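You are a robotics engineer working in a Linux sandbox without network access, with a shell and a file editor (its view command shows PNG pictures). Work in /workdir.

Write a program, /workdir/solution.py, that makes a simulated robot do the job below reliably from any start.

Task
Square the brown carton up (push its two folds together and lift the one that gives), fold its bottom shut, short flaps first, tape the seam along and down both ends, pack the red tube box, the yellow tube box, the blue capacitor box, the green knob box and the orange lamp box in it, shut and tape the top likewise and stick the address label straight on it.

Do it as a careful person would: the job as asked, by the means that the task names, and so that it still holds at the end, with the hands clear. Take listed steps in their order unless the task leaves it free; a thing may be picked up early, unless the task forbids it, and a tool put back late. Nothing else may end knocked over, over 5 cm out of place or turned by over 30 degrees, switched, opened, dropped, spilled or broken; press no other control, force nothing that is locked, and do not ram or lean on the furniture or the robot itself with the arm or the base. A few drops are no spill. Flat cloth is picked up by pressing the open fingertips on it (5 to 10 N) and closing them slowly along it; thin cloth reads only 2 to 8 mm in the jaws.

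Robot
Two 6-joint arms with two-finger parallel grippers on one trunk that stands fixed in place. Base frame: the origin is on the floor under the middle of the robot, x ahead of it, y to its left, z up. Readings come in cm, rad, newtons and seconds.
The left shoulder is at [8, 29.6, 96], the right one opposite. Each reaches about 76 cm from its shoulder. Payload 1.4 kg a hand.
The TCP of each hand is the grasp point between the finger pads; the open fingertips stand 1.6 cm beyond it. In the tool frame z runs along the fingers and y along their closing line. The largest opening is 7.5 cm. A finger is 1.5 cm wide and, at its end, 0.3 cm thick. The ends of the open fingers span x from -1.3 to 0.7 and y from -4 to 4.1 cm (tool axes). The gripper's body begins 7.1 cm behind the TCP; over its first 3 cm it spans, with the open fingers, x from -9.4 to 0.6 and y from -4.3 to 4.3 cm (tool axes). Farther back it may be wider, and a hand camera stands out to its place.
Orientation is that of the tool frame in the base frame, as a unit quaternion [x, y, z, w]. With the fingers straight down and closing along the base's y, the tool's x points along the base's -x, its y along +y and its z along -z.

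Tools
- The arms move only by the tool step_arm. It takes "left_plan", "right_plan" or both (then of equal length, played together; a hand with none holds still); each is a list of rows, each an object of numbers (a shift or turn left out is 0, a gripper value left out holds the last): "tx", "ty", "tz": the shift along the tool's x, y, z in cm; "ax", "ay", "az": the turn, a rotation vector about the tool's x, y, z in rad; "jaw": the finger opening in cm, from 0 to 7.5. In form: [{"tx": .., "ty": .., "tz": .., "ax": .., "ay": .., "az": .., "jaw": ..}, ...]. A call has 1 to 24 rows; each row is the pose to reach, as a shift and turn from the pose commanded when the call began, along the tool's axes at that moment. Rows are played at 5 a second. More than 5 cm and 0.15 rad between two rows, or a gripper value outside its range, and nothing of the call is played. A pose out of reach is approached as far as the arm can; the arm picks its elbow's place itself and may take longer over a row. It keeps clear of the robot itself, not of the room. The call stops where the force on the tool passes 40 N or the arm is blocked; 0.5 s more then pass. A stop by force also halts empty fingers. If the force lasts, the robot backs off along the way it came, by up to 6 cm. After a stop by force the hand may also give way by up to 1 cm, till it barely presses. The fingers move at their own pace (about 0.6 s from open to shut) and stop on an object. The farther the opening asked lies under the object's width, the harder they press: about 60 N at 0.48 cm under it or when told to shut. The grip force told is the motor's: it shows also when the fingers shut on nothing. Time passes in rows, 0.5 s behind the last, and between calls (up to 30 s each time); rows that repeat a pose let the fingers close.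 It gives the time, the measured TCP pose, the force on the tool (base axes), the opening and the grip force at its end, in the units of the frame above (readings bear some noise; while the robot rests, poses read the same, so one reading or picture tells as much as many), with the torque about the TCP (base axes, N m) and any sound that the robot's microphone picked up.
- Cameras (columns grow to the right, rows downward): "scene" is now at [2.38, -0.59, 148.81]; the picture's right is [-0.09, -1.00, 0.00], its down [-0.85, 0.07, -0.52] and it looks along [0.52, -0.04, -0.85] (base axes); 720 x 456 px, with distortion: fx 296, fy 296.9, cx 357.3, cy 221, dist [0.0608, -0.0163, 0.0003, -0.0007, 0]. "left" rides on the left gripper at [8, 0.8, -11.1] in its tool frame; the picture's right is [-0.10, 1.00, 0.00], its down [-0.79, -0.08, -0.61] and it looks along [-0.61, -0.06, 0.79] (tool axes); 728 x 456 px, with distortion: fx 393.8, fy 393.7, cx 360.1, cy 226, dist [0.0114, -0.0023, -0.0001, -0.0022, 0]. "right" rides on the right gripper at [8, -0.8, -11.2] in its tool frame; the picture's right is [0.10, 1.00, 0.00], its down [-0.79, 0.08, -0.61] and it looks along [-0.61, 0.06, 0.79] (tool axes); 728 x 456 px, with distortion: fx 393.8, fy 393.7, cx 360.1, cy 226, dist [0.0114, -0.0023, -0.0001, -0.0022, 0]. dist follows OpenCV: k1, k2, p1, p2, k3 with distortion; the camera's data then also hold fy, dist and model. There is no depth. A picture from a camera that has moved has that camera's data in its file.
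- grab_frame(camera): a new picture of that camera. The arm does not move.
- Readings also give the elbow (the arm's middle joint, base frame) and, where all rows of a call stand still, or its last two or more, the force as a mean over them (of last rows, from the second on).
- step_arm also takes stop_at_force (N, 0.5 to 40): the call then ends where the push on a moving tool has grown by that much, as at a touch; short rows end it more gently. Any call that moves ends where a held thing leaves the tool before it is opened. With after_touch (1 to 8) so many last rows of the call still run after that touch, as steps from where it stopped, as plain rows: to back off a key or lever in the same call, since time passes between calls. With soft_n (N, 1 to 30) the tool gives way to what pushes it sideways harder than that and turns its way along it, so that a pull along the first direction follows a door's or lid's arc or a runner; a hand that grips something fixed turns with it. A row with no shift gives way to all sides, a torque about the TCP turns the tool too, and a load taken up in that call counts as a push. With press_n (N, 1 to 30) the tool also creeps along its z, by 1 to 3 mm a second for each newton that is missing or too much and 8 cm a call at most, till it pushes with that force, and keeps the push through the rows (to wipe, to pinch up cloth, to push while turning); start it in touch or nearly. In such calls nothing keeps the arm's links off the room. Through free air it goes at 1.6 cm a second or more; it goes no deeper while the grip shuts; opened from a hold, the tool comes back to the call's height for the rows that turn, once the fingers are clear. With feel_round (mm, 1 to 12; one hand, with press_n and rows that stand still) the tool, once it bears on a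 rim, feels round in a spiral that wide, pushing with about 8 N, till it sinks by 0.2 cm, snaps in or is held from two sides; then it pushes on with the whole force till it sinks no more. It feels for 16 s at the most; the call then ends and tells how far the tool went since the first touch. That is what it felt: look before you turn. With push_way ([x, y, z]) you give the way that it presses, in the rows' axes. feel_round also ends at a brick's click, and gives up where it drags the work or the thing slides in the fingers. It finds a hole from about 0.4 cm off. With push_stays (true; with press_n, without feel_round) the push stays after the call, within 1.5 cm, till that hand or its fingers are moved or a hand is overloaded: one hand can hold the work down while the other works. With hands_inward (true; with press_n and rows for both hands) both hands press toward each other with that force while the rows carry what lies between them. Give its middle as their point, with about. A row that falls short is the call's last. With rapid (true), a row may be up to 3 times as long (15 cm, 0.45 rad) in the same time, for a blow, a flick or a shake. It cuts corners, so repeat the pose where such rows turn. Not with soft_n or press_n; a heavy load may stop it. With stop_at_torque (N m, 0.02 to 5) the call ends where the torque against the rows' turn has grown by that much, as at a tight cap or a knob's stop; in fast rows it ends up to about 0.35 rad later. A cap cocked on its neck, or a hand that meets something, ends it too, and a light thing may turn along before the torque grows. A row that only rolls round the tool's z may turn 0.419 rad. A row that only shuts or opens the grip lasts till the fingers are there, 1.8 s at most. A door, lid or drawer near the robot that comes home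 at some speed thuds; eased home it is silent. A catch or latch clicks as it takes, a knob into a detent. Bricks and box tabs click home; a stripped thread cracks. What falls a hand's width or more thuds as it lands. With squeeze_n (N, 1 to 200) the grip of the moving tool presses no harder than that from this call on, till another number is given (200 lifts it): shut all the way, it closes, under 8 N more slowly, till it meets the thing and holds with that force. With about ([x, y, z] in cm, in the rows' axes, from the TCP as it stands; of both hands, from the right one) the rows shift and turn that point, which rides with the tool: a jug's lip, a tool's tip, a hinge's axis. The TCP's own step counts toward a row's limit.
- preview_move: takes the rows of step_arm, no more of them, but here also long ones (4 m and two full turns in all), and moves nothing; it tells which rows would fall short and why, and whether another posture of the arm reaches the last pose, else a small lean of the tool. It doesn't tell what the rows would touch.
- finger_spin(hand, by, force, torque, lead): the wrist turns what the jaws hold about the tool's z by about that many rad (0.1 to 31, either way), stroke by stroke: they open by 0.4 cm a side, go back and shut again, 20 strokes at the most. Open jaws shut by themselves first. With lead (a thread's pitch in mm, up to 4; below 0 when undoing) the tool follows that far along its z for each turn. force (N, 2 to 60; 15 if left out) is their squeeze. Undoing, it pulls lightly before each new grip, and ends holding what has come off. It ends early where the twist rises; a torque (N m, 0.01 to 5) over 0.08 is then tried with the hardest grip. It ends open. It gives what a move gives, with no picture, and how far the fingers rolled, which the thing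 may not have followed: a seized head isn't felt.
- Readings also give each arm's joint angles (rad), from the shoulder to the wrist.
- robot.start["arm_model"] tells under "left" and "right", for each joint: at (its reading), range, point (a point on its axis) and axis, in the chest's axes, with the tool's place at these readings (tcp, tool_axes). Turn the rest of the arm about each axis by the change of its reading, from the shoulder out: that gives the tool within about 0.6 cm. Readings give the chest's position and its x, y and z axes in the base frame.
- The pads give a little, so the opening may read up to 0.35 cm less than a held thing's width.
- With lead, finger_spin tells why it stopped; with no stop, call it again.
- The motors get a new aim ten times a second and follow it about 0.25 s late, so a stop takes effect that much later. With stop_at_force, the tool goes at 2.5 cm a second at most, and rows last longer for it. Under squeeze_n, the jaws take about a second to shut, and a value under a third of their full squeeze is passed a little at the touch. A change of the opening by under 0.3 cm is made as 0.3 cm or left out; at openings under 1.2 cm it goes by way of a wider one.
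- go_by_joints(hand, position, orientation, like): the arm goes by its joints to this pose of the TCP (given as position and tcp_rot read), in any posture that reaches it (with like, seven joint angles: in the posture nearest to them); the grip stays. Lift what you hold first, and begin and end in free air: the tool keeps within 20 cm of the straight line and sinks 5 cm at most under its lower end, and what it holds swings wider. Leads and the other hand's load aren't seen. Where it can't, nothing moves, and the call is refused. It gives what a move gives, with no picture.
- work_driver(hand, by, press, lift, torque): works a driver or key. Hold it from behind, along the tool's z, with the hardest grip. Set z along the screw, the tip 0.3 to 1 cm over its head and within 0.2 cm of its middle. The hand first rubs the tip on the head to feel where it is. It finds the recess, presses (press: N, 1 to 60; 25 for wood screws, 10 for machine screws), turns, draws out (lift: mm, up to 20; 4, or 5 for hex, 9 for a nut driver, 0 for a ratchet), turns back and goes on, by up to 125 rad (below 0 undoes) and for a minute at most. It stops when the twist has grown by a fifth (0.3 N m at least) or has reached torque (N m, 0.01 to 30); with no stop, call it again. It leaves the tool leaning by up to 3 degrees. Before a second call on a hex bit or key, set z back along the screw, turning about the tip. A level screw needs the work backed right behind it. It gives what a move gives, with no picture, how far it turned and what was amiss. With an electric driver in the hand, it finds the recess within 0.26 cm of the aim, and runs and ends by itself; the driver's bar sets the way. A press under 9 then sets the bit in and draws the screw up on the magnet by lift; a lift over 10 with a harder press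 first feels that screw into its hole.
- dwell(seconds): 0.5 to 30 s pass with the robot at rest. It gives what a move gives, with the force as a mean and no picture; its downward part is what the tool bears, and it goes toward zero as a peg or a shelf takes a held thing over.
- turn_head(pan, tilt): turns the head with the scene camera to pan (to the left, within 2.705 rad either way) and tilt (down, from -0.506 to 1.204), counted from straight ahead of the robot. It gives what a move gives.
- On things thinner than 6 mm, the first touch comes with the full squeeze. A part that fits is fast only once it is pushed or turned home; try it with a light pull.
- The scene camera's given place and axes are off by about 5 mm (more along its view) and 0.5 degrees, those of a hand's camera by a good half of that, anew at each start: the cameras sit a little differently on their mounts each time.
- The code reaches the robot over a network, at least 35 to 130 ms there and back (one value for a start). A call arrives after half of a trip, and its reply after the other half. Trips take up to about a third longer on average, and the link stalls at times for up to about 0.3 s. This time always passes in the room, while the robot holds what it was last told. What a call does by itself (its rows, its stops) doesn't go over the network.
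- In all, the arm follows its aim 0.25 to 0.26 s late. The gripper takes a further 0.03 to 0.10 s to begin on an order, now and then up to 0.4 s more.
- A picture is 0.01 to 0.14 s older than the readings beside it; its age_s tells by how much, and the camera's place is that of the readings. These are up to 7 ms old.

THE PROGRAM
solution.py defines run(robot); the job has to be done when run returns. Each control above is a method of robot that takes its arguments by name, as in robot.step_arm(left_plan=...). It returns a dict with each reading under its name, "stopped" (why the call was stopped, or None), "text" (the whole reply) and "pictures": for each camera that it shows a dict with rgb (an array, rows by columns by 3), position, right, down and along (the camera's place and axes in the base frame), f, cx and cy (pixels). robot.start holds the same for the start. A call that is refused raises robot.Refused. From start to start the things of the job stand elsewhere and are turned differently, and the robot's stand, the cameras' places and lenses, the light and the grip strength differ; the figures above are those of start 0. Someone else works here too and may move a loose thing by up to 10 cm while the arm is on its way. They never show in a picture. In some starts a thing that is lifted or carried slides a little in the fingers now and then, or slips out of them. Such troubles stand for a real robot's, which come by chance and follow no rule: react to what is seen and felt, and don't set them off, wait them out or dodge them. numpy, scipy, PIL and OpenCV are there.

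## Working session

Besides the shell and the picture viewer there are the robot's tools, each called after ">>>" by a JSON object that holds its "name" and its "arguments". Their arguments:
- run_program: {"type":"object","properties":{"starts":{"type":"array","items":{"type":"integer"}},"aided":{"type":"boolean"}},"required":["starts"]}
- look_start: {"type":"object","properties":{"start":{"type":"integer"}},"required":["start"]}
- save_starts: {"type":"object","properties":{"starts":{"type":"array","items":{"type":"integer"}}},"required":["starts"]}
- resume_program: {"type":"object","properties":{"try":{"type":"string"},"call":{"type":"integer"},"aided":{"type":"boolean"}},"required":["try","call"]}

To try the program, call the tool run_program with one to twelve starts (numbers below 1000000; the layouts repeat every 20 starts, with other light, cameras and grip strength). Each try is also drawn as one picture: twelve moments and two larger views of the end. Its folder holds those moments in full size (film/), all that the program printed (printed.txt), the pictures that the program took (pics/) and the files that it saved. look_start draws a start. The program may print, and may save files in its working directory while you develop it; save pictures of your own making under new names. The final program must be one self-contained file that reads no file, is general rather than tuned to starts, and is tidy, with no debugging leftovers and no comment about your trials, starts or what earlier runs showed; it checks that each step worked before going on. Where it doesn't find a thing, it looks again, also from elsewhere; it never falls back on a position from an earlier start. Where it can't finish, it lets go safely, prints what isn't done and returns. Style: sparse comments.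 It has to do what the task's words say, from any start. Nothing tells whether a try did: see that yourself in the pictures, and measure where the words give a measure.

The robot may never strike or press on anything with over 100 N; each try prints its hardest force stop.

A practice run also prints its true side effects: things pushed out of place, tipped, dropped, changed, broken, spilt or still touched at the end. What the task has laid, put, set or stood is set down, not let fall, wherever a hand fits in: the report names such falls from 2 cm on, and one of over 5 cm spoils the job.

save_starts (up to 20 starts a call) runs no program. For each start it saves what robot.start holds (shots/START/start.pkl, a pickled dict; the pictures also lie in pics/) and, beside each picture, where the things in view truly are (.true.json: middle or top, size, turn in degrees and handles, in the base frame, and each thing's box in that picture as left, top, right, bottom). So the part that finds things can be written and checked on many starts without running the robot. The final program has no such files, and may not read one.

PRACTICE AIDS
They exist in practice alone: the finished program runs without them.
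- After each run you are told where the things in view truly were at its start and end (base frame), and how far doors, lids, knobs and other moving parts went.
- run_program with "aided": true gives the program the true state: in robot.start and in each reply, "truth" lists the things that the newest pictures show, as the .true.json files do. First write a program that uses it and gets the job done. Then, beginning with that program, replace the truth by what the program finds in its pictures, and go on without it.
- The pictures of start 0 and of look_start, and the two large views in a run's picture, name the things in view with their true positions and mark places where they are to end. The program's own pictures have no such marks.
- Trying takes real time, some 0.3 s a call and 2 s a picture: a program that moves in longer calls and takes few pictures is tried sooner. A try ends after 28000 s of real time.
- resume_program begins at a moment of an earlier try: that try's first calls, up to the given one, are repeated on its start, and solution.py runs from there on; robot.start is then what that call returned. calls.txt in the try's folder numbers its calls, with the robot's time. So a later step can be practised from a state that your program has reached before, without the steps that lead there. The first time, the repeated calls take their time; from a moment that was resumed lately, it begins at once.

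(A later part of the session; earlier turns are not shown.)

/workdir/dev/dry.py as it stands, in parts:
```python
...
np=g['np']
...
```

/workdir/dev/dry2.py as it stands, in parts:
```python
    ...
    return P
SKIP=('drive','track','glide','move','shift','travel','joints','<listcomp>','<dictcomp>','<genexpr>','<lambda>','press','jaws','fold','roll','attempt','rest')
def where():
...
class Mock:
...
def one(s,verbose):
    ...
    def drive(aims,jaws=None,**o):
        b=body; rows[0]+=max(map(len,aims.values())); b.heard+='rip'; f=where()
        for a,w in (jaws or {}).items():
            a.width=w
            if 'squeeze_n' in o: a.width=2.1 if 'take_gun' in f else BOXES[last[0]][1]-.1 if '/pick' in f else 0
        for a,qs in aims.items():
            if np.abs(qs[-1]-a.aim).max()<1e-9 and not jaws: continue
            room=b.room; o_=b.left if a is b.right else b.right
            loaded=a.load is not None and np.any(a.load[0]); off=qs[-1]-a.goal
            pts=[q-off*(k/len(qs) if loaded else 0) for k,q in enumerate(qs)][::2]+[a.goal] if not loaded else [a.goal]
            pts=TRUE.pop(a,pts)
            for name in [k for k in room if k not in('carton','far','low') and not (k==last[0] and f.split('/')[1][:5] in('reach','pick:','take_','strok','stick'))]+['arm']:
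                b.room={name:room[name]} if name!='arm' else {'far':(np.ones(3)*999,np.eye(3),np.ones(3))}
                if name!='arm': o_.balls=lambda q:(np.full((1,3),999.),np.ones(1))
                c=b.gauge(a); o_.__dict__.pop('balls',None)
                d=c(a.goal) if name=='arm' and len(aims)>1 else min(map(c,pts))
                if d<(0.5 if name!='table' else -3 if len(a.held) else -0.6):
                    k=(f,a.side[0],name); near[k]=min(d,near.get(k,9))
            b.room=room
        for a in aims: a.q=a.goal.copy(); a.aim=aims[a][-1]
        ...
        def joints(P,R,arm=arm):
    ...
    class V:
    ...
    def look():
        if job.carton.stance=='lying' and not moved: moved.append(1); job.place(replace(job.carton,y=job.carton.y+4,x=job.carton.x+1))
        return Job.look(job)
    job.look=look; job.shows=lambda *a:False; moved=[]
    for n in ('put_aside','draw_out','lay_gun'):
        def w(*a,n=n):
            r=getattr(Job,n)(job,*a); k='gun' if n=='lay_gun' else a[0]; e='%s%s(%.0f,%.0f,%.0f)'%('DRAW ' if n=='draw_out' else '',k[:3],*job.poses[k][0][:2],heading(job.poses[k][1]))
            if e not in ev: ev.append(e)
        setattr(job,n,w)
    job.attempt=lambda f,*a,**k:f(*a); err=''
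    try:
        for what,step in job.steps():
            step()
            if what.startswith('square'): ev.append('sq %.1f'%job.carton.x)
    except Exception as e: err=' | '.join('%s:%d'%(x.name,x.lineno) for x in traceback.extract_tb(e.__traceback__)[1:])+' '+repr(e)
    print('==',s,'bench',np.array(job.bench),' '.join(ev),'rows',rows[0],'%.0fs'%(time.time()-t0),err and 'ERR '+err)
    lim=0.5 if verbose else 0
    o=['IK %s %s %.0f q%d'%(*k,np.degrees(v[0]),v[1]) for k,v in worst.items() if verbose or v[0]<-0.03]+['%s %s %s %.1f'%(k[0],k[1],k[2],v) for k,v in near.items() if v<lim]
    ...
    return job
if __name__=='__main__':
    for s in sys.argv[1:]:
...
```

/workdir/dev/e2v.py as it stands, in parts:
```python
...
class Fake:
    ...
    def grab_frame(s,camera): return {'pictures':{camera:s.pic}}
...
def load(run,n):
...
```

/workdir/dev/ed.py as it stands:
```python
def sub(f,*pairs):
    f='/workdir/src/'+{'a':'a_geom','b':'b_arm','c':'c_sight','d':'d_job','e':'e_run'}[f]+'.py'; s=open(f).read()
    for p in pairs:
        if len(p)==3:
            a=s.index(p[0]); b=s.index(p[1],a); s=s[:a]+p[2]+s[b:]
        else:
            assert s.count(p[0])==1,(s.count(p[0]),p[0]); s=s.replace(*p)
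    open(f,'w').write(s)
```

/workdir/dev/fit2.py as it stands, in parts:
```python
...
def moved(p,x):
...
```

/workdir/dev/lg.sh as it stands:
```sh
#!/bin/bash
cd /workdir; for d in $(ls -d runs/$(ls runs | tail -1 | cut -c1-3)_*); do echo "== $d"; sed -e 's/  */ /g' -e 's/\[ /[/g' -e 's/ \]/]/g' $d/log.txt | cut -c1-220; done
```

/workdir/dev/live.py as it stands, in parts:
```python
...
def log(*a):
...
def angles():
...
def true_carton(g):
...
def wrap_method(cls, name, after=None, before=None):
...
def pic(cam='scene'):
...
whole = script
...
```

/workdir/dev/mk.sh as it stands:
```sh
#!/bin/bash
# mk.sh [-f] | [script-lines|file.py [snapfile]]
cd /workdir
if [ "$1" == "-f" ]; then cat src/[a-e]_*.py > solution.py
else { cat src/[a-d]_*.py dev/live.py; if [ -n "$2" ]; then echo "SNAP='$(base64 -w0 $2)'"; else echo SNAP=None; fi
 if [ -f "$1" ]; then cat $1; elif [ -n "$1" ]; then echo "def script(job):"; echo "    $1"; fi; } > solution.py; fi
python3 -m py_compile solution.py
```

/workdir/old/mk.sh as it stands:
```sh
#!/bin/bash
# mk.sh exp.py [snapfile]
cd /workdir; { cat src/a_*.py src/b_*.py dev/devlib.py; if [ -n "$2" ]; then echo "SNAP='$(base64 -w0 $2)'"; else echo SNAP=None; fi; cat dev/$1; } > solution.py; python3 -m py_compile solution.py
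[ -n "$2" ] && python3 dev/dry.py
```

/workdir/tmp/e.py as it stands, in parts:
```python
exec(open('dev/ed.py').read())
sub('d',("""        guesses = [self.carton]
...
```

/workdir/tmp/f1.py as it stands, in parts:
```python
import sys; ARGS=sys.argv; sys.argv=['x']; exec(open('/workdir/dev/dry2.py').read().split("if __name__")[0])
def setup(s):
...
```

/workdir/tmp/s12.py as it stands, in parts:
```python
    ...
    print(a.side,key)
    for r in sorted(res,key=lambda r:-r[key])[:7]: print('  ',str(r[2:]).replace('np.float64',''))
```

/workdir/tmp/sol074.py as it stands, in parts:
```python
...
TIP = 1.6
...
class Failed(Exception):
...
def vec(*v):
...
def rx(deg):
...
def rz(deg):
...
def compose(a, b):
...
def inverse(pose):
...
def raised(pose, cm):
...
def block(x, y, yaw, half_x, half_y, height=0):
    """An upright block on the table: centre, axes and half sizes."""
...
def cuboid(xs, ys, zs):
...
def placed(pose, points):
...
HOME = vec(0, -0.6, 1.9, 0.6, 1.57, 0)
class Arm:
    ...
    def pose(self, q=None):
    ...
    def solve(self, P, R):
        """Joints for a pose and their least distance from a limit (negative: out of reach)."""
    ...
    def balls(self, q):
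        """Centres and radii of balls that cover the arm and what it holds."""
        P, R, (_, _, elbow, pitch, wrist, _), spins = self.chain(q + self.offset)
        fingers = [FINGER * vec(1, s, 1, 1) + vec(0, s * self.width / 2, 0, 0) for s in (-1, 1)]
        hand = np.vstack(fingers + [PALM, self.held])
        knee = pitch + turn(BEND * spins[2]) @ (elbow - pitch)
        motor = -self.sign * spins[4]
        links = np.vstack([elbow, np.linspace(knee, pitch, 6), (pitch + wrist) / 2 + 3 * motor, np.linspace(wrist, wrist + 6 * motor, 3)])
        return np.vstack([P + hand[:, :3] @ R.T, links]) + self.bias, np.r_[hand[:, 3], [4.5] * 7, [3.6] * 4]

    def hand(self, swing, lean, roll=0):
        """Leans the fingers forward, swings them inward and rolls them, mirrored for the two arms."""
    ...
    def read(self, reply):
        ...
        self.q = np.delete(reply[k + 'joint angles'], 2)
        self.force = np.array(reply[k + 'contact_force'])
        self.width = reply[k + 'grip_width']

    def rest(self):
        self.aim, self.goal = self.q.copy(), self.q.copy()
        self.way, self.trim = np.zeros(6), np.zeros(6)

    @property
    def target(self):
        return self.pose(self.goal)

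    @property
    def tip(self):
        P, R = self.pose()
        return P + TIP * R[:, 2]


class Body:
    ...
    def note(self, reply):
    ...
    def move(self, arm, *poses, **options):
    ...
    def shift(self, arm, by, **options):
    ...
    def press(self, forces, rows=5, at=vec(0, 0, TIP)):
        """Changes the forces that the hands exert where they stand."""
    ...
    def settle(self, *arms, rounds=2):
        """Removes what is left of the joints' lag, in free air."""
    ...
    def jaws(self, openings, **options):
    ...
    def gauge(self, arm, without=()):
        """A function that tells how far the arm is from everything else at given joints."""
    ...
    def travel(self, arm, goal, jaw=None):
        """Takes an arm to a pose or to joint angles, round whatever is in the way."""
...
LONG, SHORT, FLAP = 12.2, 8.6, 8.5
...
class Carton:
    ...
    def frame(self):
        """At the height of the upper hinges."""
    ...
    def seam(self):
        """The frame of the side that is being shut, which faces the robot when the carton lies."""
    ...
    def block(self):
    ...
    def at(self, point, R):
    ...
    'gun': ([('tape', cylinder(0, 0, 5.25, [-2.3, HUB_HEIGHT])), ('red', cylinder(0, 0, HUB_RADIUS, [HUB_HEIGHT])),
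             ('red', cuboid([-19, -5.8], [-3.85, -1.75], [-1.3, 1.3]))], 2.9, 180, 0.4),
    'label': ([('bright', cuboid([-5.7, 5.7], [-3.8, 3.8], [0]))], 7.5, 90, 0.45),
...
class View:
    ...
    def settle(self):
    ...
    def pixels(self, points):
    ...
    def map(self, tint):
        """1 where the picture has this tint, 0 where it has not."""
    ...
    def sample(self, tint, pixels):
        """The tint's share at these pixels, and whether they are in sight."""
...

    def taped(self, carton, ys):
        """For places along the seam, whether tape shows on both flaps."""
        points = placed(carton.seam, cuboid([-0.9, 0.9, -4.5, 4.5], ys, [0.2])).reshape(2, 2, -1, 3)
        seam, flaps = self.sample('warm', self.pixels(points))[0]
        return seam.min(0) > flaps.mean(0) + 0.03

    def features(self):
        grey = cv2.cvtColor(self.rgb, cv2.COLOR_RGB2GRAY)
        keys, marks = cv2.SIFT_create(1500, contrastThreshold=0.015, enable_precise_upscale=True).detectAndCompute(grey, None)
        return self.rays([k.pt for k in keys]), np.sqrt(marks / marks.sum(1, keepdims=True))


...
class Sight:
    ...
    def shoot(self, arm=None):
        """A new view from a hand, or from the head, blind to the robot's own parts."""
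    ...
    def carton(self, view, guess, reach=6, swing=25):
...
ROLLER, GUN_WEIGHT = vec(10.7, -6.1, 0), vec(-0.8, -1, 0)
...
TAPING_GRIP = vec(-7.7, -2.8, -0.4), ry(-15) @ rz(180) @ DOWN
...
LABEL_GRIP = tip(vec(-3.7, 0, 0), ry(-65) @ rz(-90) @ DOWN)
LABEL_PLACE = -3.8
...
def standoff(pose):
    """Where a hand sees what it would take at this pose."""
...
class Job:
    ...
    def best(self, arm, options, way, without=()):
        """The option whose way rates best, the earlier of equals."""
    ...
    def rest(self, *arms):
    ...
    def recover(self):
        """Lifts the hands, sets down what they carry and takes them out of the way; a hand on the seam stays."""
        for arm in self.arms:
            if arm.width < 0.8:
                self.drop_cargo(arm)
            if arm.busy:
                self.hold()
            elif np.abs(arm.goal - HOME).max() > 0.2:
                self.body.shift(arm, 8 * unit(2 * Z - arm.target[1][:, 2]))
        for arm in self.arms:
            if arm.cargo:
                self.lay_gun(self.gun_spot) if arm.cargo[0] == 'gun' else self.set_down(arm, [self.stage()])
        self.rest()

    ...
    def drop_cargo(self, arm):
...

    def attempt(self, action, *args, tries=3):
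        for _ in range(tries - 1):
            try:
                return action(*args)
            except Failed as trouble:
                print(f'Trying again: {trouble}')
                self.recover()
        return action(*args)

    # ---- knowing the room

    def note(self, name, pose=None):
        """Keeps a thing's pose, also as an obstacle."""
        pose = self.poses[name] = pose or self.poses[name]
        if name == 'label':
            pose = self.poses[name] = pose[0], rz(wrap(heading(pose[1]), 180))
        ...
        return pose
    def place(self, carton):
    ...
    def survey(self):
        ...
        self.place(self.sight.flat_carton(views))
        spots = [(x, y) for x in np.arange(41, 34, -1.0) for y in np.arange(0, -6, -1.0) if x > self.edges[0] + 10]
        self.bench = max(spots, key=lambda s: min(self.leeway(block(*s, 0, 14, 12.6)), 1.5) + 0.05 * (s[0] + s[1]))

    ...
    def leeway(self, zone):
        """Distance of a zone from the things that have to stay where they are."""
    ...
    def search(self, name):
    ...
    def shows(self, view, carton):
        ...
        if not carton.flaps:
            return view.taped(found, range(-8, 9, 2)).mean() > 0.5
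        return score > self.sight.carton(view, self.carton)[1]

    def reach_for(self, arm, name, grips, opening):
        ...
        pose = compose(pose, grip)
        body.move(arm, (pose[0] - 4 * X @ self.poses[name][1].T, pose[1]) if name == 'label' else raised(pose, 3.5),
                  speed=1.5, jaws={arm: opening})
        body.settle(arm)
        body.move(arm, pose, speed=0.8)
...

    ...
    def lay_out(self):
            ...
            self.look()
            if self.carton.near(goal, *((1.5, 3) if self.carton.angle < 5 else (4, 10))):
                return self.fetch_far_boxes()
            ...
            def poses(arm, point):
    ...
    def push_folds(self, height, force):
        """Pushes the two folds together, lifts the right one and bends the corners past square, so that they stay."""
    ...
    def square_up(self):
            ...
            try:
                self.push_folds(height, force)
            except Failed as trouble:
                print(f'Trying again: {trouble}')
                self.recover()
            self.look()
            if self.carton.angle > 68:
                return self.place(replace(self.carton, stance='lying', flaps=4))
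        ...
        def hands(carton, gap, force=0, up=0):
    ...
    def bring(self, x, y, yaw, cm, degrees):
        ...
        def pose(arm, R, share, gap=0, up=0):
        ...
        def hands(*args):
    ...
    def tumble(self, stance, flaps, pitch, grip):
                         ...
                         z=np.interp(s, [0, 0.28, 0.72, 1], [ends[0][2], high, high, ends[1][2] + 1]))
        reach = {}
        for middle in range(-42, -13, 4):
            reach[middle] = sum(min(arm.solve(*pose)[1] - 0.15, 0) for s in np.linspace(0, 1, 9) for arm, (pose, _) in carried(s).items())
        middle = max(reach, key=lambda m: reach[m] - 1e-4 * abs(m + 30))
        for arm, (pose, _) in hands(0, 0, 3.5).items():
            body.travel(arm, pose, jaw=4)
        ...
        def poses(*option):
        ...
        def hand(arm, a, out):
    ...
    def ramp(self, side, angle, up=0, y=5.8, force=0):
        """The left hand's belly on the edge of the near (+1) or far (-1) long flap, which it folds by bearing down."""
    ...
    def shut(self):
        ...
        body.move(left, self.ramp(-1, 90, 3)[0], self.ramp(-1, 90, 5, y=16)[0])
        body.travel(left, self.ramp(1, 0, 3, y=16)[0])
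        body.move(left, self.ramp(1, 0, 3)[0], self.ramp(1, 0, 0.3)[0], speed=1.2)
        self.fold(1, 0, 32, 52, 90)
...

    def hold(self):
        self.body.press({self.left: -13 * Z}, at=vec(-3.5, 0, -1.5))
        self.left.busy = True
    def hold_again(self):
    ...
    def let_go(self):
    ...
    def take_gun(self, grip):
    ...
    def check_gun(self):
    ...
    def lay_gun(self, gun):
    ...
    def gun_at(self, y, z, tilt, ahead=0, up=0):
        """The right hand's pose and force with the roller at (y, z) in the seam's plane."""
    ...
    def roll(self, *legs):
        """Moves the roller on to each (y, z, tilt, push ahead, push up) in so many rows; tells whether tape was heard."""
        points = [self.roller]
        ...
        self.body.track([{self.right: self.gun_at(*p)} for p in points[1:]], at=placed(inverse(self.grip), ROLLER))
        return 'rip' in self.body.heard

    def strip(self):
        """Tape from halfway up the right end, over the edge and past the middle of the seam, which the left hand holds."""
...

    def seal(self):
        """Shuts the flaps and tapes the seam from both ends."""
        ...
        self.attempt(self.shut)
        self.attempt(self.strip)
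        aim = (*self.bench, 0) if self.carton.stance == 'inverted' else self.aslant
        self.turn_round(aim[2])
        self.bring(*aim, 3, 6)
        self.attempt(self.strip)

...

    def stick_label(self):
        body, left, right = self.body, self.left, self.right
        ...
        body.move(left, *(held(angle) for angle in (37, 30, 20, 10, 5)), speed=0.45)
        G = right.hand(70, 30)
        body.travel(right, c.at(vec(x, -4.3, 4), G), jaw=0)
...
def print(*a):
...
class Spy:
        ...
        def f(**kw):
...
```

```bash
cd /workdir; cp -r src old/src_ctx7; cat > tmp/e1.py <<'E'
exec(open('dev/ed.py').read())
sub('b',("[4.5] * 7, [3.6] * 4","[6.2] * 2, [4.5] * 5, [3.6] * 4"))
sub('c',("2.9, 180, 0.4),","2.9, 180, 0.33),"),
("    @property\n    def shape(self):","""    @property
    def end(self):
        \"\"\"The frame of the right end, at its upper edge.\"\"\"
        return compose(self.frame, (-LONG * Y, rx(90)))

    @property
    def shape(self):"""),
("    def taped(self, carton, ys):","    def features","""    def taped(self, frame, ys):
        \"\"\"For places along a frame's y, whether tape shows to both sides of it.\"\"\"
        points = placed(frame, cuboid([-0.9, 0.9, -4.5, 4.5], ys, [0.2])).reshape(2, 2, -1, 3)
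        tape, bare = self.sample('warm', self.pixels(points))[0]
        return tape.min(0) > bare.mean(0) + 0.03

"""))
sub('d',("view.taped(found, range","view.taped(found.seam, range"),
("(1.5, 3) if self","(2, 5.5) if self"),
("""        body.move(arm, (pose[0] - 4 * X @ self.poses[name][1].T, pose[1]) if name == 'label' else raised(pose, 3.5),
                  speed=1.5, jaws={arm: opening})
""","""        body.move(arm, raised(pose, 3.5), speed=1.5, jaws={arm: opening})
"""),
("""        body.travel(left, self.ramp(1, 0, 3, y=16)[0])
""","""        body.travel(left, self.best(left, [self.ramp(1, 0, 3, y)[0] for y in (16, 13, 10, 7)], lambda pose: [pose], ['carton']))
"""),
("""    def hold(self):
        self.body.press({self.left: -13 * Z}""","""    def hold(self, force=13):
        self.body.press({self.left: -force * Z}"""),
("""        self.drop_cargo(arm)
        body.move(arm, pose)
        body.jaws({arm: 4.6})
        body.shift(arm, 8 * Z)
        self.note('gun', gun)
""","""        self.drop_cargo(arm)
        self.note('gun', gun)
        body.move(arm, pose)
        body.jaws({arm: 4.6})
        body.shift(arm, 8 * Z)
"""),
("""in so many rows; tells whether tape was heard.""","""in so many rows; gives what was heard."""),
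("        return 'rip' in self.body.heard\n","        return self.body.heard\n"),
("    def strip(self):","    def seal",'''    def strip(self, force):
        """Tape from halfway up the right end, over the edge and past the middle of the seam, which the left hand holds."""
        body, arm, wall, top = self.body, self.right, -LONG - 1.2, -force - 2
        if not self.left.busy:
            self.hold_again()
        self.take_gun(TAPING_GRIP)
        body.travel(arm, self.gun_at(wall - 5, -4, 0)[0])
        self.check_gun()
        self.hold(22)
        self.roller = wall - 1.5, -4.8, 5, 0, 0
        body.move(arm, self.gun_at(*self.roller)[0], speed=1)
        body.settle(arm)
        if 'rip' not in self.roll((wall, -4.8, 5, 0, 0, 4), (wall, -4.8, 5, force, 0, 7), (wall, -1.5, 5, force - 1, 1, 8)):
            raise Failed('the tape does not take on the end')
        # The tape bridges the edge only if the roller comes down again within about 3 cm of it.
        heard = self.roll((wall, -1, 5, 1, 0, 5), (wall, 2.3, 5, 0, 0, 5), (-10.3, 2.2, 10, 0, 0, 5),
                          (-10.3, 1.2, 10, 0, -2, 3), (-10.3, 1.2, 10, 0, top, 5))
        if placed(compose(arm.pose(), inverse(self.grip)), ROLLER)[2] < self.carton.frame[0][2]:
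            raise Failed('the roller did not get over the edge')
        heard += self.roll((-8.8, 1.2, 12, 1.5, top, 3), (0, 1.2, 15, 1.5, top, 14))
        if 'snap' in heard or 'rip' not in heard:
            raise Failed('the tape does not take on the seam')
        self.let_go()
        self.rest(self.left)
        self.roll((3.5, 1.2, 15, 1.5, top, 6), (3.5, 1.2, 15, 0, 0, 5), (3.5, 4, 10, 0, 0, 3), (-10, 12, 0, 0, 0, 8))
        self.lay_gun(self.gun_spot)

    def taped(self):
        """Whether tape shows down the right end and along the right half of the seam."""
        R = self.right.hand(90 + self.carton.yaw / 2, 35)
        self.body.travel(self.right, (placed(self.carton.end, -2.5 * Y) - 12 * R[:, 2], R))
        close, wide = self.sight.shoot(self.right), self.look()
        return close.taped(self.carton.end, range(-4, 0)).all() and wide.taped(self.carton.seam, range(-11, 1)).all()

    def tape_half(self):
        for force in (10, 11.5, 13, 13, 14):
            self.tried(self.strip, force)
            if not self.left.busy and self.taped():
                return
        raise Failed('the tape does not hold')

'''),
("""        self.attempt(self.strip)
        aim""","""        self.tape_half()
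        aim"""),
("""        self.bring(*aim, 3, 6)
        self.attempt(self.strip)""","""        self.bring(*aim, 3, 6)
        self.tape_half()"""),
("    def attempt(self","    # ---- knowing",'''    def tried(self, action, *args):
        """Whether an action went through; if not, the hands are made ready for another go."""
        try:
            action(*args)
            return True
        except Failed as trouble:
            print(f'Trying again: {trouble}')
            self.recover()
            return False

    def attempt(self, action, *args):
        if not any(self.tried(action, *args) for _ in range(3)):
            action(*args)

'''),
("""            try:
                self.push_folds(height, force)
            except Failed as trouble:
                print(f'Trying again: {trouble}')
                self.recover()
""","""            self.tried(self.push_folds, height, force)
"""),
("    def stick_label(self):","        G = right.hand(70, 30)",'''    def label_at(self, angle, up=0, back=0):
        """The left hand's pose when the label's free end is at its place and it slopes by this angle."""
        a = np.radians(angle)
        return self.carton.at(vec(LABEL_PLACE, 9.4 * np.cos(a) - 5.7 + back, 9.4 * np.sin(a) + up), rz(-90) @ LABEL_GRIP[1])

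    def peel_label(self):
        body, arm, label = self.body, self.left, self.search('label')
        P, R = compose(label, LABEL_GRIP)
        body.travel(arm, standoff((P, R)), jaw=3.5)
        body.move(arm, (P - 4 * label[1][:, 0], R), speed=1.5)
        body.settle(arm)
        body.move(arm, (P, R), speed=0.8)
        body.jaws({arm: 0}, squeeze_n=200)
        for by, speed in (((0, 0, 2), 0.4), ((-1, 0, 3), 0.5), ((-3, 0, 4), 0.7), ((-6, 0, 4), 1)):
            body.shift(arm, label[1] @ by, speed=speed)
        del self.room['label']
        arm.held = np.array([[0, -1, 6, 4], [0, -2, 9, 4]])
        body.travel(arm, self.label_at(37, 5))
        arm.held = arm.held[:0]
        self.sight.shoot()

    def stick_label(self):
        body, left, right, held = self.body, self.left, self.right, self.label_at
        self.look()
        self.peel_label()
        c, x = self.carton, LABEL_PLACE
        body.move(left, held(37, 1), speed=1)
        body.settle(left)
        body.move(left, *(held(angle) for angle in (37, 30, 20, 10, 5)), speed=0.45)
'''))
E
python3 tmp/e1.py; cat > tmp/g5.py <<'E'
exec(open('dev/e2v.py').read())
for s,n in [(3, 352), (3, 432), (3, 674), (3, 802), (0, 413), (0, 494), (0, 735), (0, 816), (11, 347), (18, 378)]:
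    job,v,tr=load('074_start%d'%s,n); c=job.carton
    points = placed(c.end, cuboid([-0.9, 0.9, -4.5, 4.5], range(-7,0), [0.2])).reshape(2, 2, -1, 3)
    (a,b),seen=v.sample('warm',v.pixels(points)); print(s,n,a.min(0)-b.mean(0),seen.min())
E
python3 tmp/g5.py
python3 - <<'E'
import re
s=open('/workdir/dev/dry2.py').read()
s=s.replace("""        if job.carton.stance=='lying' and not moved: moved.append(1); job.place(replace(job.carton,y=job.carton.y+4,x=job.carton.x+1))
        return Job.look(job)
""","""        if job.carton.stance=='flat' and job.carton.angle>60 and not moved: moved.append(1); job.place(replace(job.carton,y=job.carton.y-3.5,x=job.carton.x+1,angle=80))
        job.rest(); return V()
""").replace("job.attempt=lambda f,*a,**k:f(*a);","job.attempt=job.tried=lambda f,*a,**k:f(*a);").replace("'stick'))","'stick','peel_'))").replace("'attempt','rest')","'attempt','tried','rest')")
open('/workdir/dev/dry2.py','w').write(s)
E
(python3 dev/dry2.py 8 15 0 > tmp/d1.txt & python3 dev/dry2.py 1 12 3 > tmp/d2.txt; wait); cat tmp/d1.txt tmp/d2.txt
```

```text
3 352 [-0.   -0.01  0.19  0.17  0.17  0.17  0.19] 1
3 432 [-0.01 -0.01  0.19  0.19  0.18  0.18  0.17] 1
3 674 [0.2  0.19 0.22 0.22 0.2  0.18 0.18] 1
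3 802 [0.19 0.19 0.22 0.22 0.2  0.2  0.19] 1
0 413 [-0.   -0.01  0.17  0.2   0.19  0.18  0.18] 1
0 494 [-0.   -0.01  0.17  0.17  0.17  0.16  0.17] 1
0 735 [0.18 0.19 0.22 0.22 0.21 0.22 0.22] 1
0 816 [0.18 0.19 0.2  0.21 0.22 0.21 0.22] 1
11 347 [-0.   -0.01  0.17  0.17  0.17  0.19  0.19] 1
18 378 [-0.01 -0.01  0.17  0.18  0.17  0.17  0.18] 1
== 8 bench [36. -1.] gun(46,-52,55) gre(25,39,90) yel(38,39,45) blu(26,30,90) DRAW red(26,17,-74) red(34,24,-90) ora(22,-56,0) sq 33.5 gun(37,-47,10) rows 6947 22s 
    IK l turn_bo/tumble:1224 -3 q4; park_gu/lay_gun:1561 r card -0.9; park_gu/lay_gun:1563 r card -1.0; park_gu/lay_gun:1566 r gun -3.3; park_gu/lay_gun:1567 r gun -4.6; park_gu/lay_gun:1568 r gun -3.3; put_asi/set_down:1362 l wall -0.2; set_dow/release:1326 l wall -0.0; set_dow/release:1326 l green -0.1; turn_bo/tumble:1224 l red -2.0; turn_bo/tumble:1226 l red -1.3; seal/shut:1491 l paper 0 -0.3; strip/take_gun:1538 r card -0.9; strip/lay_gun:1561 r card -0.9; strip/lay_gun:1563 r card -1.0; strip/lay_gun:1566 r gun -4.2; strip/lay_gun:1567 r gun -4.2; strip/lay_gun:1568 r gun -3.6; stand_u/tumble:1223 l paper 0 -3.2; stand_u/tumble:1223 l paper 1 -1.9; stand_u/tumble:1224 l paper 0 -2.7; stand_u/tumble:1224 l paper 1 -1.4; stand_u/tumble:1226 l paper 0 -0.9; stand_u/tumble:1226 l red -1.6; stand_u/tumble:1227 l red -2.0; turn_ro/spin:1185 r platform -1.0; return_/take_gun:1538 r card -0.9; return_/lay_gun:1566 r gun -3.3; return_/lay_gun:1567 r gun -4.2; return_/lay_gun:1568 r gun -3.3
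== 15 bench [37. -5.] gun(46,-52,55) ora(22,-56,0) gre(25,38,90) red(37,38,0) blu(31,-52,0) yel(25,26,90) sq 33.5 gun(42,-47,10) rows 6830 19s 
    IK l turn_bo/tumble:1223 -3 q4; IK l turn_bo/tumble:1224 -13 q4; IK l turn_bo/tumble:1226 -12 q4; IK l turn_bo/tumble:1227 -7 q6; IK r tape_ha/taped:1637 -2 q4; IK l stand_u/tumble:1226 -5 q6; IK r stand_u/tumble:1223 -2 q4; IK l stand_u/tumble:1224 -5 q6; IK l stand_u/tumble:1227 -3 q4; return_/lay_gun:1567 r gun -4.3
== 0 bench [41.  0.] gun(48,-50,55) yel(49,44,0) ora(34,-50,-90) gre(34,44,90) red(60,39,45) DRAW blu(62,11,17) blu(56,27,0) sq 39.0 gun(57,-42,10) rows 7047 19s 
    IK r tape_ha/taped:1637 -3 q4; return_/lay_gun:1567 r gun -4.5
== 1 bench [41.  0.] gun(48,-50,55) yel(25,38,90) gre(31,27,45) blu(32,39,90) red(43,39,0) sq 39.0 gun(47,-47,10) rows 6837 17s 
    IK r tape_ha/taped:1637 -3 q4; park_gu/lay_gun:1566 r gun -3.3; park_gu/lay_gun:1567 r gun -4.6; park_gu/lay_gun:1568 r gun -3.3; set_dow/release:1326 l yellow -0.3; strip/lay_gun:1566 r gun -4.2; strip/lay_gun:1567 r gun -4.2; strip/lay_gun:1568 r gun -3.6; pick/reach_for:993 l wall -0.0; pack_bo/pick:1310 r platform -0.0; turn_ro/spin:1185 r platform -1.0; return_/lay_gun:1566 r gun -3.3; return_/lay_gun:1567 r gun -4.4; return_/lay_gun:1568 r gun -3.3
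== 12 bench [41.  0.] gun(56,-43,55) ora(30,-56,0) gre(30,38,90) yel(55,24,90) red(30,24,-90) blu(56,38,0) sq 39.0 gun(52,-47,10) rows 6969 18s 
    put_asi/set_down:1363 l label -0.1; return_/lay_gun:1567 r gun -4.5
== 3 bench [41.  0.] gun(56,-43,55) gre(34,48,90) blu(43,48,90) ora(36,-46,0) red(54,48,0) sq 39.0 gun(57,-37,10) rows 6820 17s 
    pack_bo/pick:1310 l table -0.6
```

```bash
cd /workdir; cat > tmp/e1.py <<'E'
exec(open('dev/ed.py').read())
sub('d',("""        R = self.right.hand(90 + self.carton.yaw / 2, 35)
        self.body.travel(self.right, (placed(self.carton.end, -2.5 * Y) - 12 * R[:, 2], R))
        close, wide = self.sight.shoot(self.right), self.look()
""","""        arm, middle = self.right, placed(self.carton.end, -2.5 * Y)
        turns = [arm.hand(90 + self.carton.yaw / 2 - swing, lean) for swing in (0, 20) for lean in (35, 45)]
        self.body.travel(arm, self.best(arm, [(middle - 12 * R[:, 2], R) for R in turns], lambda pose: [pose]))
        close, wide = self.sight.shoot(arm), self.look()
"""))
E
python3 tmp/e1.py; sed -i "s/'stick','peel_'))/'stick','peel_','lay_g'))/" dev/dry2.py; cat > tmp/g6.py <<'E'
import sys; sys.argv=['x']
exec(open('dev/dry2.py').read().replace("if __name__=='__main__':","if 0:"))
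old=Body.track
def track(s,frames,*a,**k):
    f=where()
    if 'tumble' in f:
        for arm in frames[0]:
            res=[]
            for i,fr in enumerate(frames):
                q=arm.joints(*fr[arm][0]); pts,r=arm.balls(q)
                for nm in s.room:
                    if nm in('carton','table'): continue
                    P,R,h=s.room[nm]; d=np.abs((pts-P)@R)-h; d=np.linalg.norm(np.maximum(d,0),axis=1)+np.minimum(d.max(1),0)-r
                    res.append((d.min(),nm,i,d.argmin(),pts[d.argmin()],r[d.argmin()],P))
            m=min(res,key=lambda t:t[0])
            if m[0]<0.3: print(f,arm.side,'%.1f'%m[0],*m[1:])
    old(s,frames,*a,**k)
Body.track=track
one(8,False)
E
python3 tmp/g6.py | cut -c1-250
```

```text
turn_bo/tumble:1224 left -2.0 red 5 11 [36.3 20.5 78.2] 2.4 [34. 24. 76.]
turn_bo/tumble:1226 left -1.2 red 0 11 [36.8 18.9 78.9] 2.4 [34. 24. 76.]
stand_u/tumble:1224 left -2.7 paper 0 0 23 [46.  33.7 95.9] 4.5 [54.  33.8 89. ]
stand_u/tumble:1226 left -0.9 paper 0 0 23 [44.4 30.2 91.7] 4.5 [54.  33.8 89. ]
stand_u/tumble:1227 left 0.3 red 0 9 [35.5 21.1 80.7] 2.4 [34. 24. 76.]
stand_u/tumble:1224 left -1.1 paper 0 0 23 [44.4 33.8 95.2] 4.5 [54.  33.8 89. ]
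stand_u/tumble:1226 left -1.6 red 38 11 [36.8 22.3 78. ] 2.4 [34. 24. 76.]
stand_u/tumble:1227 left -2.1 red 7 11 [36.3 24.1 77.5] 2.4 [34. 24. 76.]
== 8 bench [36. -1.] gun(46,-52,55) gre(25,39,90) yel(38,39,45) blu(26,30,90) DRAW red(26,17,-74) red(34,24,-90) ora(22,-56,0) sq 33.5 gun(37,-47,10) rows 6941 22s 
    IK l turn_bo/tumble:1224 -3 q4; park_gu/lay_gun:1561 r card -0.9; park_gu/lay_gun:1563 r card -1.0; put_asi/set_down:1362 l wall -0.2; set_dow/release:1326 l wall -0.0; set_dow/release:1326 l green -0.1; turn_bo/tumble:1224 l red -2.0; turn_bo/tu
```

```bash
cd /workdir; cat > tmp/e1.py <<'E'
exec(open('dev/ed.py').read())
sub('d',("        reach = {}\n        for middle","        for arm, (pose, _) in hands(0, 0, 3.5)","""        merits, gauges = {}, {arm: body.gauge(arm, ['carton', 'table']) for arm in self.arms}
        for middle in range(-58, -1, 4):
            frames = [hands(0, 0, 3.5), *map(carried, np.linspace(0, 1, 9)), hands(1, 1, 2)]
            solved = [(arm, *arm.solve(*pose)) for frame in frames for arm, (pose, _) in frame.items()]
            merits[middle] = sum(min(room - 0.15, 0) + 0.1 * min(gauges[arm](q) - 0.5, 0) for arm, q, room in solved)
        middle = max(merits, key=lambda m: merits[m] - 1e-4 * abs(m + 30))
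        print('MERITS', middle, {k: round(v, 2) for k, v in merits.items()})
"""))
E
python3 tmp/e1.py; python3 tmp/g6.py | cut -c1-350 | sed 's/np.float64//g';  python3 dev/dry2.py 15 3 | sed 's/np.float64//g'
```

```text
MERITS -2 {-58: (-7.15), -54: (-6.63), -50: (-6.0), -46: (-4.28), -42: (-2.22), -38: (-1.92), -34: (-1.67), -30: (-1.43), -26: (-1.18), -22: (-0.92), -18: (-0.73), -14: (-0.62), -10: (-0.55), -6: (-0.48), -2: n
turn_bo/tumble:1227 left -2.8 red 7 11 [35.5 19.7 77.6] 2.4 [34. 24. 76.]
turn_bo/tumble:1229 left -2.1 red 0 11 [35.7 18.8 78.3] 2.4 [34. 24. 76.]
turn_bo/tumble:1230 left 0.1 paper 0 11 23 [43.2 34.3 97.2] 4.5 [54.  33.8 89. ]
MERITS -22 {-58: (-5.69), -54: (-4.73), -50: (-3.97), -46: (-3.24), -42: (-2.51), -38: (-1.76), -34: (-1.05), -30: (-0.67), -26: (-0.5), -22: (-0.5), -18: (-0.55), -14: (-0.64), -10: (-0.76), -6: (-0.9), -2: np
stand_u/tumble:1227 left -2.0 paper 0 0 23 [45.3 33.7 96.5] 4.5 [54.  33.8 89. ]
stand_u/tumble:1229 left -0.3 paper 0 0 23 [43.7 30.2 92.3] 4.5 [54.  33.8 89. ]
stand_u/tumble:1230 left 0.0 red 0 9 [35.8 21.1 80.4] 2.4 [34. 24. 76.]
MERITS -18 {-58: (-7.09), -54: (-6.15), -50: (-5.21), -46: (-4.37), -42: (-3.49), -38: (-2.69), -34: (-1.93), -30: (-1.31), -26: (-0.93), -22: (-0.71), -18: (-0.71), -14: (-0.81), -10: (-0.97), -6: (-1.15), -2:
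stand_u/tumble:1227 left -0.7 paper 0 0 23 [44.  33.8 95.5] 4.5 [54.  33.8 89. ]
stand_u/tumble:1229 left -1.3 red 39 11 [37.1 22.3 78. ] 2.4 [34. 24. 76.]
stand_u/tumble:1230 left -1.8 red 7 11 [36.6 24.1 77.7] 2.4 [34. 24. 76.]
== 8 bench [36. -1.] gun(46,-52,55) gre(25,39,90) yel(38,39,45) blu(26,30,90) DRAW red(26,17,-74) red(34,24,-90) ora(22,-56,0) sq 33.5 gun(37,-47,10) rows 6976 22s 
    park_gu/lay_gun:1564 r card -0.9; park_gu/lay_gun:1566 r card -1.0; put_asi/set_down:1365 l wall -0.2; set_dow/release:1329 l wall -0.0; set_dow/release:1329 l green -0.1; turn_bo/tumble:1227 l red -2.8; turn_bo/tumble:1229 l red -2.1; seal/shut:1494 l paper 0 -0.3; strip/take_gun:1541 r card -0.9; strip/lay_gun:1564 r card -0.9; strip/lay_gun:
MERITS -14 {-58: (-5.48), -54: (-5.01), -50: (-4.47), -46: (-3.89), -42: (-3.3), -38: (-2.78), -34: (-2.4), -30: (-2.21), -26: (-2.08), -22: (-1.96), -18: (-1.92), -14: (-1.92), -10: (-1.98), -6: (-2.12), -2: (-2.32)}
MERITS -18 {-58: (-6.93), -54: (-6.23), -50: (-5.14), -46: (-3.22), -42: (-1.94), -38: (-1.74), -34: (-1.54), -30: (-1.35), -26: (-1.15), -22: (-0.97), -18: (-0.92), -14: (-0.94), -10: (-1.0), -6: (-1.09), -2: (-1.27)}
MERITS -10 {-58: (-7.97), -54: (-7.64), -50: (-7.26), -46: (-6.07), -42: (-2.96), -38: (-2.71), -34: (-2.47), -30: (-2.31), -26: (-2.17), -22: (-2.03), -18: (-1.93), -14: (-1.86), -10: (-1.82), -6: (-1.9), -2: (-2.04)}
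== 15 bench [37. -5.] gun(46,-52,55) ora(22,-56,0) gre(25,38,90) red(37,38,0) blu(31,-52,0) yel(25,26,90) sq 33.5 gun(42,-47,10) rows 6822 18s 
    IK l turn_bo/tumble:1227 -9 q4; IK l turn_bo/tumble:1229 -8 q6; IK l turn_bo/tumble:1230 -8 q6; IK r turn_bo/tumble:1230 -3 q4; IK l stand_u/tumble:1229 -5 q6; IK r stand_u/tumble:1226 -5 q4; IK r stand_u/tumble:1227 -3 q4; IK l stand_u/tumble:1227 -5 q6
MERITS -10 {-58: (-4.92), -54: (-4.12), -50: (-3.3), -46: (-2.36), -42: (-1.39), -38: (-1.0), -34: (-0.74), -30: (-0.47), -26: (-0.37), -22: (-0.27), -18: (-0.2), -14: (-0.16), -10: (-0.13), -6: (-0.21), -2: (-0.3)}
MERITS -26 {-58: (-3.5), -54: (-2.87), -50: (-2.28), -46: (-1.67), -42: (-1.03), -38: (-0.42), -34: (-0.08), -30: (-0.07), -26: (-0.06), -22: (-0.1), -18: (-0.15), -14: (-0.19), -10: (-0.24), -6: (-0.35), -2: (-0.56)}
MERITS -22 {-58: (-4.82), -54: (-4.02), -50: (-3.28), -46: (-2.65), -42: (-1.99), -38: (-1.32), -34: (-0.63), -30: (-0.15), -26: (-0.08), -22: (-0.07), -18: (-0.12), -14: (-0.24), -10: (-0.34), -6: (-0.45), -2: (-0.57)}
== 3 bench [41.  0.] gun(56,-43,55) gre(34,48,90) blu(43,48,90) ora(36,-46,0) red(54,48,0) sq 39.0 gun(57,-37,10) rows 6816 15s 
    pack_bo/pick:1313 l table -0.6; turn_ro/spin:1185 r platform -1.0
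```

```bash
cd /workdir; cat > tmp/e1.py <<'E'
exec(open('dev/ed.py').read())
sub('d',("        print('MERITS', middle, {k: round(v, 2) for k, v in merits.items()})\n",""),
("range(-58, -1, 4)","range(-42, -13, 4)"),
("        spots = [(x, y) for x in np.arange(41","    @property\n    def aslant","""        self.bench = max(product(np.arange(41, 33, -1.0), np.arange(0, -6, -1.0)), key=self.bench_merit)

    def bench_merit(self, spot):
        x, y = spot
        wrist = np.linalg.norm(self.poses['paper'][0][:2] - (x + 9.3, y + 34.7)) - 10
        return min(self.leeway(block(x, y, 0, 14, 12.6)), wrist, x - self.edges[0] - 9, 1.5) + 0.05 * x + 0.15 * y

"""))
E
python3 tmp/e1.py; (python3 dev/dry2.py 8 15 > tmp/d1.txt & python3 dev/dry2.py 1 12 > tmp/d2.txt; wait); cat tmp/d1.txt tmp/d2.txt; python3 - <<'E'
import pickle,numpy as np
L=pickle.load(open('/workdir/tmp/lay0.pkl','rb'))
print({s:(L[s][1][:2].round().tolist()) for s in L})
E
```

```text
== 8 bench [34.  0.] gun(46,-52,55) gre(25,39,90) DRAW red(27,22,-74) red(24,24,-90) yel(38,39,45) blu(31,22,-90) ora(22,-56,0) sq 33.5 gun(37,-47,10) rows 7164 23s 
    park_gu/lay_gun:1567 r card -0.9; park_gu/lay_gun:1569 r card -1.0; put_asi/set_down:1368 l wall -0.2; set_dow/release:1332 l wall -0.0; set_dow/release:1332 l red -0.2; seal/shut:1497 l paper 0 -0.3; strip/take_gun:1544 r card -0.9; strip/lay_gun:1567 r card -0.9; strip/lay_gun:1569 r card -1.0; stand_u/tumble:1232 l blue -1.1; stand_u/tumble:1233 l blue -1.1; pick/reach_for:997 l platform -0.6; turn_ro/spin:1189 r platform -1.0; return_/take_gun:1544 r card -0.9
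== 15 bench [37. -5.] gun(46,-52,55) ora(22,-56,0) gre(25,38,90) red(37,38,0) blu(31,-52,0) yel(25,26,90) sq 33.5 gun(42,-47,10) rows 6822 18s 
    IK l turn_bo/tumble:1230 -9 q4; IK l turn_bo/tumble:1232 -8 q6; IK l turn_bo/tumble:1233 -8 q6; IK r turn_bo/tumble:1233 -3 q4; IK l stand_u/tumble:1232 -5 q6; IK r stand_u/tumble:1229 -2 q4; IK l stand_u/tumble:1230 -5 q6; IK l stand_u/tumble:1233 -3 q4
== 1 bench [41.  0.] gun(48,-50,55) yel(25,38,90) gre(31,27,45) blu(32,39,90) red(43,39,0) sq 39.0 gun(47,-47,10) rows 6831 16s 
    set_dow/release:1332 l yellow -0.3; pick/reach_for:997 l wall -0.0; pack_bo/pick:1316 r platform -0.0; turn_ro/spin:1189 r platform -1.0
== 12 bench [41.  0.] gun(56,-43,55) ora(30,-56,0) gre(30,38,90) yel(55,24,90) red(30,24,-90) blu(56,38,0) sq 39.0 gun(52,-47,10) rows 6965 17s 
    put_asi/set_down:1369 l label -0.1
{0: [0.0, 0.0], 1: [-10.0, -5.0], 2: [0.0, -5.0], 3: [0.0, 5.0], 4: [-10.0, 0.0], 5: [-5.0, -5.0], 6: [-5.0, 5.0], 7: [-5.0, -5.0], 8: [-5.0, -5.0], 9: [0.0, 0.0], 10: [0.0, 0.0], 11: [0.0, 5.0], 12: [-5.0, 0.0], 13: [-10.0, 0.0], 14: [-5.0, -5.0], 15: [-10.0, -5.0], 16: [-10.0, 5.0], 17: [0.0, -5.0], 18: [0.0, 0.0], 19: [0.0, 5.0]}
```

```bash
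cd /workdir; cat > dev/x3.py <<'E'
def pack_pic(job, r, name):
    for arm in job.arms:
        if np.abs(arm.goal - HOME).max() > 0.2: pic(arm.side)
wrap_method(Job, 'pack_box', pack_pic)
E
cat dev/x3.py > dev/x5.py; cat >> dev/x5.py <<'E'
def on_roll2(job, r, *legs):
    SPY.grab_frame(camera='scene'); L = job.left; P1, R1 = L.target
    log('     L e', L.tip - P1 - TIP * R1[:, 2], L.force.round(), 'w %.2f' % job.right.width, true_carton(job.carton), angles())
wrap_method(Job, 'roll', on_roll2)
def script(job):
    job.tape_half(); whole(job, 5)
E
sed -i 's/job.body.heard.replace(.heard: ., . .))/job.body.heard.replace("heard: ", " "), "w %.2f" % job.right.width)/' dev/live.py; ls runs/074_start18/snap*; dev/mk.sh dev/x5.py runs/074_start18/snap_410_strip.pkl
```

```text
runs/074_start18/snap_045_park_gun.pkl
runs/074_start18/snap_064_square_up.pkl
runs/074_start18/snap_224_turn_bottom_up.pkl
runs/074_start18/snap_239_seal.pkl
runs/074_start18/snap_254_shut.pkl
runs/074_start18/snap_298_strip.pkl
runs/074_start18/snap_334_strip.pkl
runs/074_start18/snap_380_turn_round.pkl
runs/074_start18/snap_410_strip.pkl
runs/074_start18/snap_450_strip.pkl
runs/074_start18/snap_486_strip.pkl
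```

>>> {"name": "resume_program", "arguments": {"try": "074_start18", "call": 410, "aided": true}}

```text
start 18: the program ran to its end; ended at 1463 s after 159 calls; force stops 0; side effects: order gun on the floor; order carton back bottom is still touched; order carton front bottom is still touched; picture: runs/075_start18/film.png
truly, at the start (base frame, cm): brown carton middle [49.3, 1.7, 74.2], turned -90.0 degrees; red tube box middle [34.5, 21.2, 76.0], turned 175.0 degrees; brown carton inside top [44.8, 1.7, 82.8], turned -90.0 degrees; yellow tube box middle [45.1, 29.9, 76.0], turned 66.0 degrees; blue capacitor box middle [69.2, 3.3, 75.5], turned -178.0 degrees; green knob box middle [44.0, 21.6, 75.6], turned 80.0 degrees; orange lamp box middle [38.5, -36.7, 75.5], turned -170.0 degrees; address label middle [68.5, 20.8, 81.5], turned -90.0 degrees; brown carton back bottom flap middle [39.9, -15.3, 75.2], turned to 0.0 degrees (shut 90.0, open 0.0); brown carton front bottom flap middle [39.9, 1.7, 74.2], turned to 0.0 degrees (shut 90.0, open 0.0); brown carton left bottom flap middle [40.3, 5.2, 74.9], turned to 0.0 degrees (shut 90.0, open 0.0); brown carton back wall middle [49.3, -15.3, 75.2], turned to 178.0 degrees (shut 90.0, open 0.0); brown carton left wall middle [49.3, 5.2, 74.9], turned to 2.0 degrees (shut 90.0, open 0.0); brown carton back top flap middle [58.7, -15.3, 75.2], turned to 0.0 degrees (shut 90.0, open 0.0); brown carton left top flap middle [58.3, 5.2, 74.9], turned to 0.0 degrees (shut 90.0, open 0.0); brown carton front top flap middle [58.7, 1.7, 74.2], turned to 0.0 degrees (shut 90.0, open 0.0)
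truly, at the end (base frame, cm): brown carton middle [48.3, 0.6, 87.6], turned 95.0 degrees; red tube box middle [37.3, 41.9, 76.0], turned -91.0 degrees; brown carton inside top [39.6, -0.1, 92.1], turned 95.0 degrees; yellow tube box middle [58.4, 43.3, 76.0], turned 137.0 degrees; blue capacitor box middle [56.3, 23.9, 75.5], turned -88.0 degrees; green knob box middle [58.0, 32.6, 75.6], turned 90.0 degrees; orange lamp box middle [33.8, -51.0, 75.5], turned -90.0 degrees; address label middle [68.5, 20.8, 81.5], turned -90.0 degrees; brown carton right bottom flap middle [38.8, 8.0, 92.3], turned to 90.0 degrees (shut 90.0, open 0.0); brown carton back bottom flap middle [35.2, 0.1, 92.7], turned to 90.3 degrees (shut 90.0, open 0.0); brown carton right wall middle [38.5, 12.3, 87.6], turned to 87.7 degrees (shut 90.0, open 0.0); brown carton back wall middle [30.9, -0.2, 87.6], turned to 92.3 degrees (shut 90.0, open 0.0); brown carton front bottom flap middle [44.0, 0.3, 92.7], turned to 90.3 degrees (shut 90.0, open 0.0); brown carton right top flap middle [38.5, 12.3, 78.7], turned to -0.0 degrees (shut 90.0, open 0.0); brown carton left bottom flap middle [40.5, -7.6, 92.3], turned to 90.0 degrees (shut 90.0, open 0.0); brown carton back top flap middle [31.0, -0.2, 78.3], turned to 1.5 degrees (shut 90.0, open 0.0)
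truly, parts that move: brown carton back bottom flap turns from 90 (shut) to 0 (open) degrees: 0 at the start, -1 to 90.3 on the way, 90.3 at the end; brown carton front bottom flap turns from 90 (shut) to 0 (open) degrees: 0 at the start, -0.8 to 90.3 on the way, 90.3 at the end; brown carton left bottom flap turns from 90 (shut) to 0 (open) degrees: 0 at the start, 0 to 117.5 on the way, 90 at the end; brown carton back wall turns from 90 (shut) to 0 (open) degrees: 178 at the start, 45 to 178 on the way, 92.3 at the end; brown carton left wall turns from 90 (shut) to 0 (open) degrees: 2 at the start, 2 to 135 on the way, 87.7 at the end; brown carton back top flap turns from 90 (shut) to 0 (open) degrees: 0 at the start, -0.7 to 9 on the way, 1.5 at the end; brown carton left top flap turns from 90 (shut) to 0 (open) degrees: 0 at the start, 0 to 0 on the way, 0 at the end; brown carton front top flap turns from 90 (shut) to 0 (open) degrees: 0 at the start, -4.9 to 5.3 on the way, 0.8 at the end
Trying again: the tape does not take on the end
Trying again: stopped in row 19 (right hand): the arm was blocked; the commanded pose is now the measured one
Trying again: the fingers missed the tape gun
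Trying again: the gun is nowhere to be seen
Trying again: the gun is nowhere to be seen
Stopped: the tape does not hold
```

```bash
cd /workdir; dev/lg.sh | cut -c1-150 | grep -v '   carton'
```

```text
== runs/075_start18
#410 t=1070 strip 10
#420 gun right [50. -49.5 58.] 0.43 err [-0.2 -0.4 0. 0.] tilt 0
#430 grip [-8.2 -2.8 -0.4] turn [0. 5.7 0.] 1.00 err [-0.2 -0.2 0.2] [-12.9 -2.6 1.] w 2.19
#435 roller [0.5 -12.4 -1.1] aim [-13.4 -1.5] f [1. -10. -12.] w 2.22
 L e [-0.1 0.1 -1.] [-0. 1. 22.] w 2.22 err [-0. 0.7 -0.5] z 92.1 tilt 90 bbf=90 btf=2 bw=92 fbf=90 lbf=90 rbf=90 rtf=-0 rw=88
#436 PRINT Trying again: the tape does not take on the end
#436 t=1129 recover
#442 grip [-8.2 -2.8 -0.4] turn [0. -0.9 -0.] 1.00 err [0. 0.2 0.3] [-13.2 -2.9 0.5] w 2.19
#452 t=1168 strip 11.5
#458 gun right [49.5 -49.8 54.8] 0.46 err [-0.1 -0.4 0. -0.2] tilt 0
#468 grip [-8.2 -2.8 -0.4] turn [0. 5.1 0.] 1.00 err [-0.1 -0.1 0.3] [-12.9 -2.6 1.2] w 2.19
#473 STOP tried/strip/roll:1610 stopped in row 19 (right hand): the arm was blocked; the commanded pose is now the measured one | [0.2 -0.9 1.] [0.1 -
#473 PRINT Trying again: stopped in row 19 (right hand): the arm was blocked; the commanded pose is now the measured one
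#473 t=1217 recover
#479 grip [-8.9 -2.8 -0.4] turn [0. -0.6 0.] 1.00 err [0.3 0.2 0.7] [-13.3 -2.8 0.9] w 2.19
#489 t=1256 strip 13
#495 gun right [49.5 -50.8 53.4] 0.61 err [-0. -0.5 0. -1.6] tilt 0
#499 strip/take_gun/reach_for:1010 heard: thud, thud
#501 PRINT Trying again: the fingers missed the tape gun
#501 t=1279 recover
#506 t=1295 strip 13
#512 gun right [35.4 -54.6 149.7] 0.09 err [-13.3 -0.9 0.6 107.7] tilt 22
#512 t=1309 search gun
#516 gun scene [33.4 39.9 -171.1] 0.19 err [-15.3 93.6 0.6 146.9] tilt 22
#520 gun right [99.5 37.4 -136.8] 0.07 err [50.8 91.1 0.6 -178.8] tilt 22
#523 gun right [100.1 34. -164.1] 0.04 err [51.4 87.7 0.6 153.9] tilt 22
#525 gun right [100. 31.6 -159.1] 0.05 err [51.3 85.3 0.6 158.9] tilt 22
#528 gun right [99.1 41.8 -151.] 0.04 err [50.4 95.4 0.6 167.] tilt 22
#531 gun right [99.8 32.7 -164.7] 0.03 err [51.1 86.4 0.6 153.3] tilt 22
#534 gun right [36.4 36.1 -148.8] 0.14 err [-12.3 89.8 0.6 169.2] tilt 22
#536 PRINT Trying again: the gun is nowhere to be seen
#536 t=1377 recover
#537 t=1379 strip 14
#543 gun right [35.3 -54.5 148.8] 0.08 err [-13.4 -0.8 0.6 106.8] tilt 22
#543 t=1394 search gun
#547 gun scene [33.4 39.9 -171.1] 0.19 err [-15.3 93.6 0.6 146.9] tilt 22
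#551 gun right [99.6 37.8 -136.6] 0.07 err [50.9 91.5 0.6 -178.6] tilt 22
#554 gun right [100.5 34.4 -166.4] 0.04 err [51.8 88.1 0.6 151.6] tilt 22
#556 gun right [99.8 31. -163.3] 0.06 err [51.1 84.6 0.6 154.7] tilt 22
#559 gun right [100.1 32.3 -147.3] 0.04 err [51.4 86. 0.6 170.7] tilt 22
#562 gun right [99.9 44.1 -150.8] 0.03 err [51.2 97.8 0.6 167.2] tilt 22
#565 gun right [36.6 36.2 -140.7] 0.12 err [-12.1 89.9 0.6 177.3] tilt 22
#567 PRINT Trying again: the gun is nowhere to be seen
#567 t=1462 recover
#568 PRINT Stopped: the tape does not hold
script:1871 | tape_half:1653
#569 pic scene bbf=90 btf=2 bw=92 fbf=90 lbf=90 rbf=90 rtf=-0 rw=88
END #569 t=1463 real 496
```

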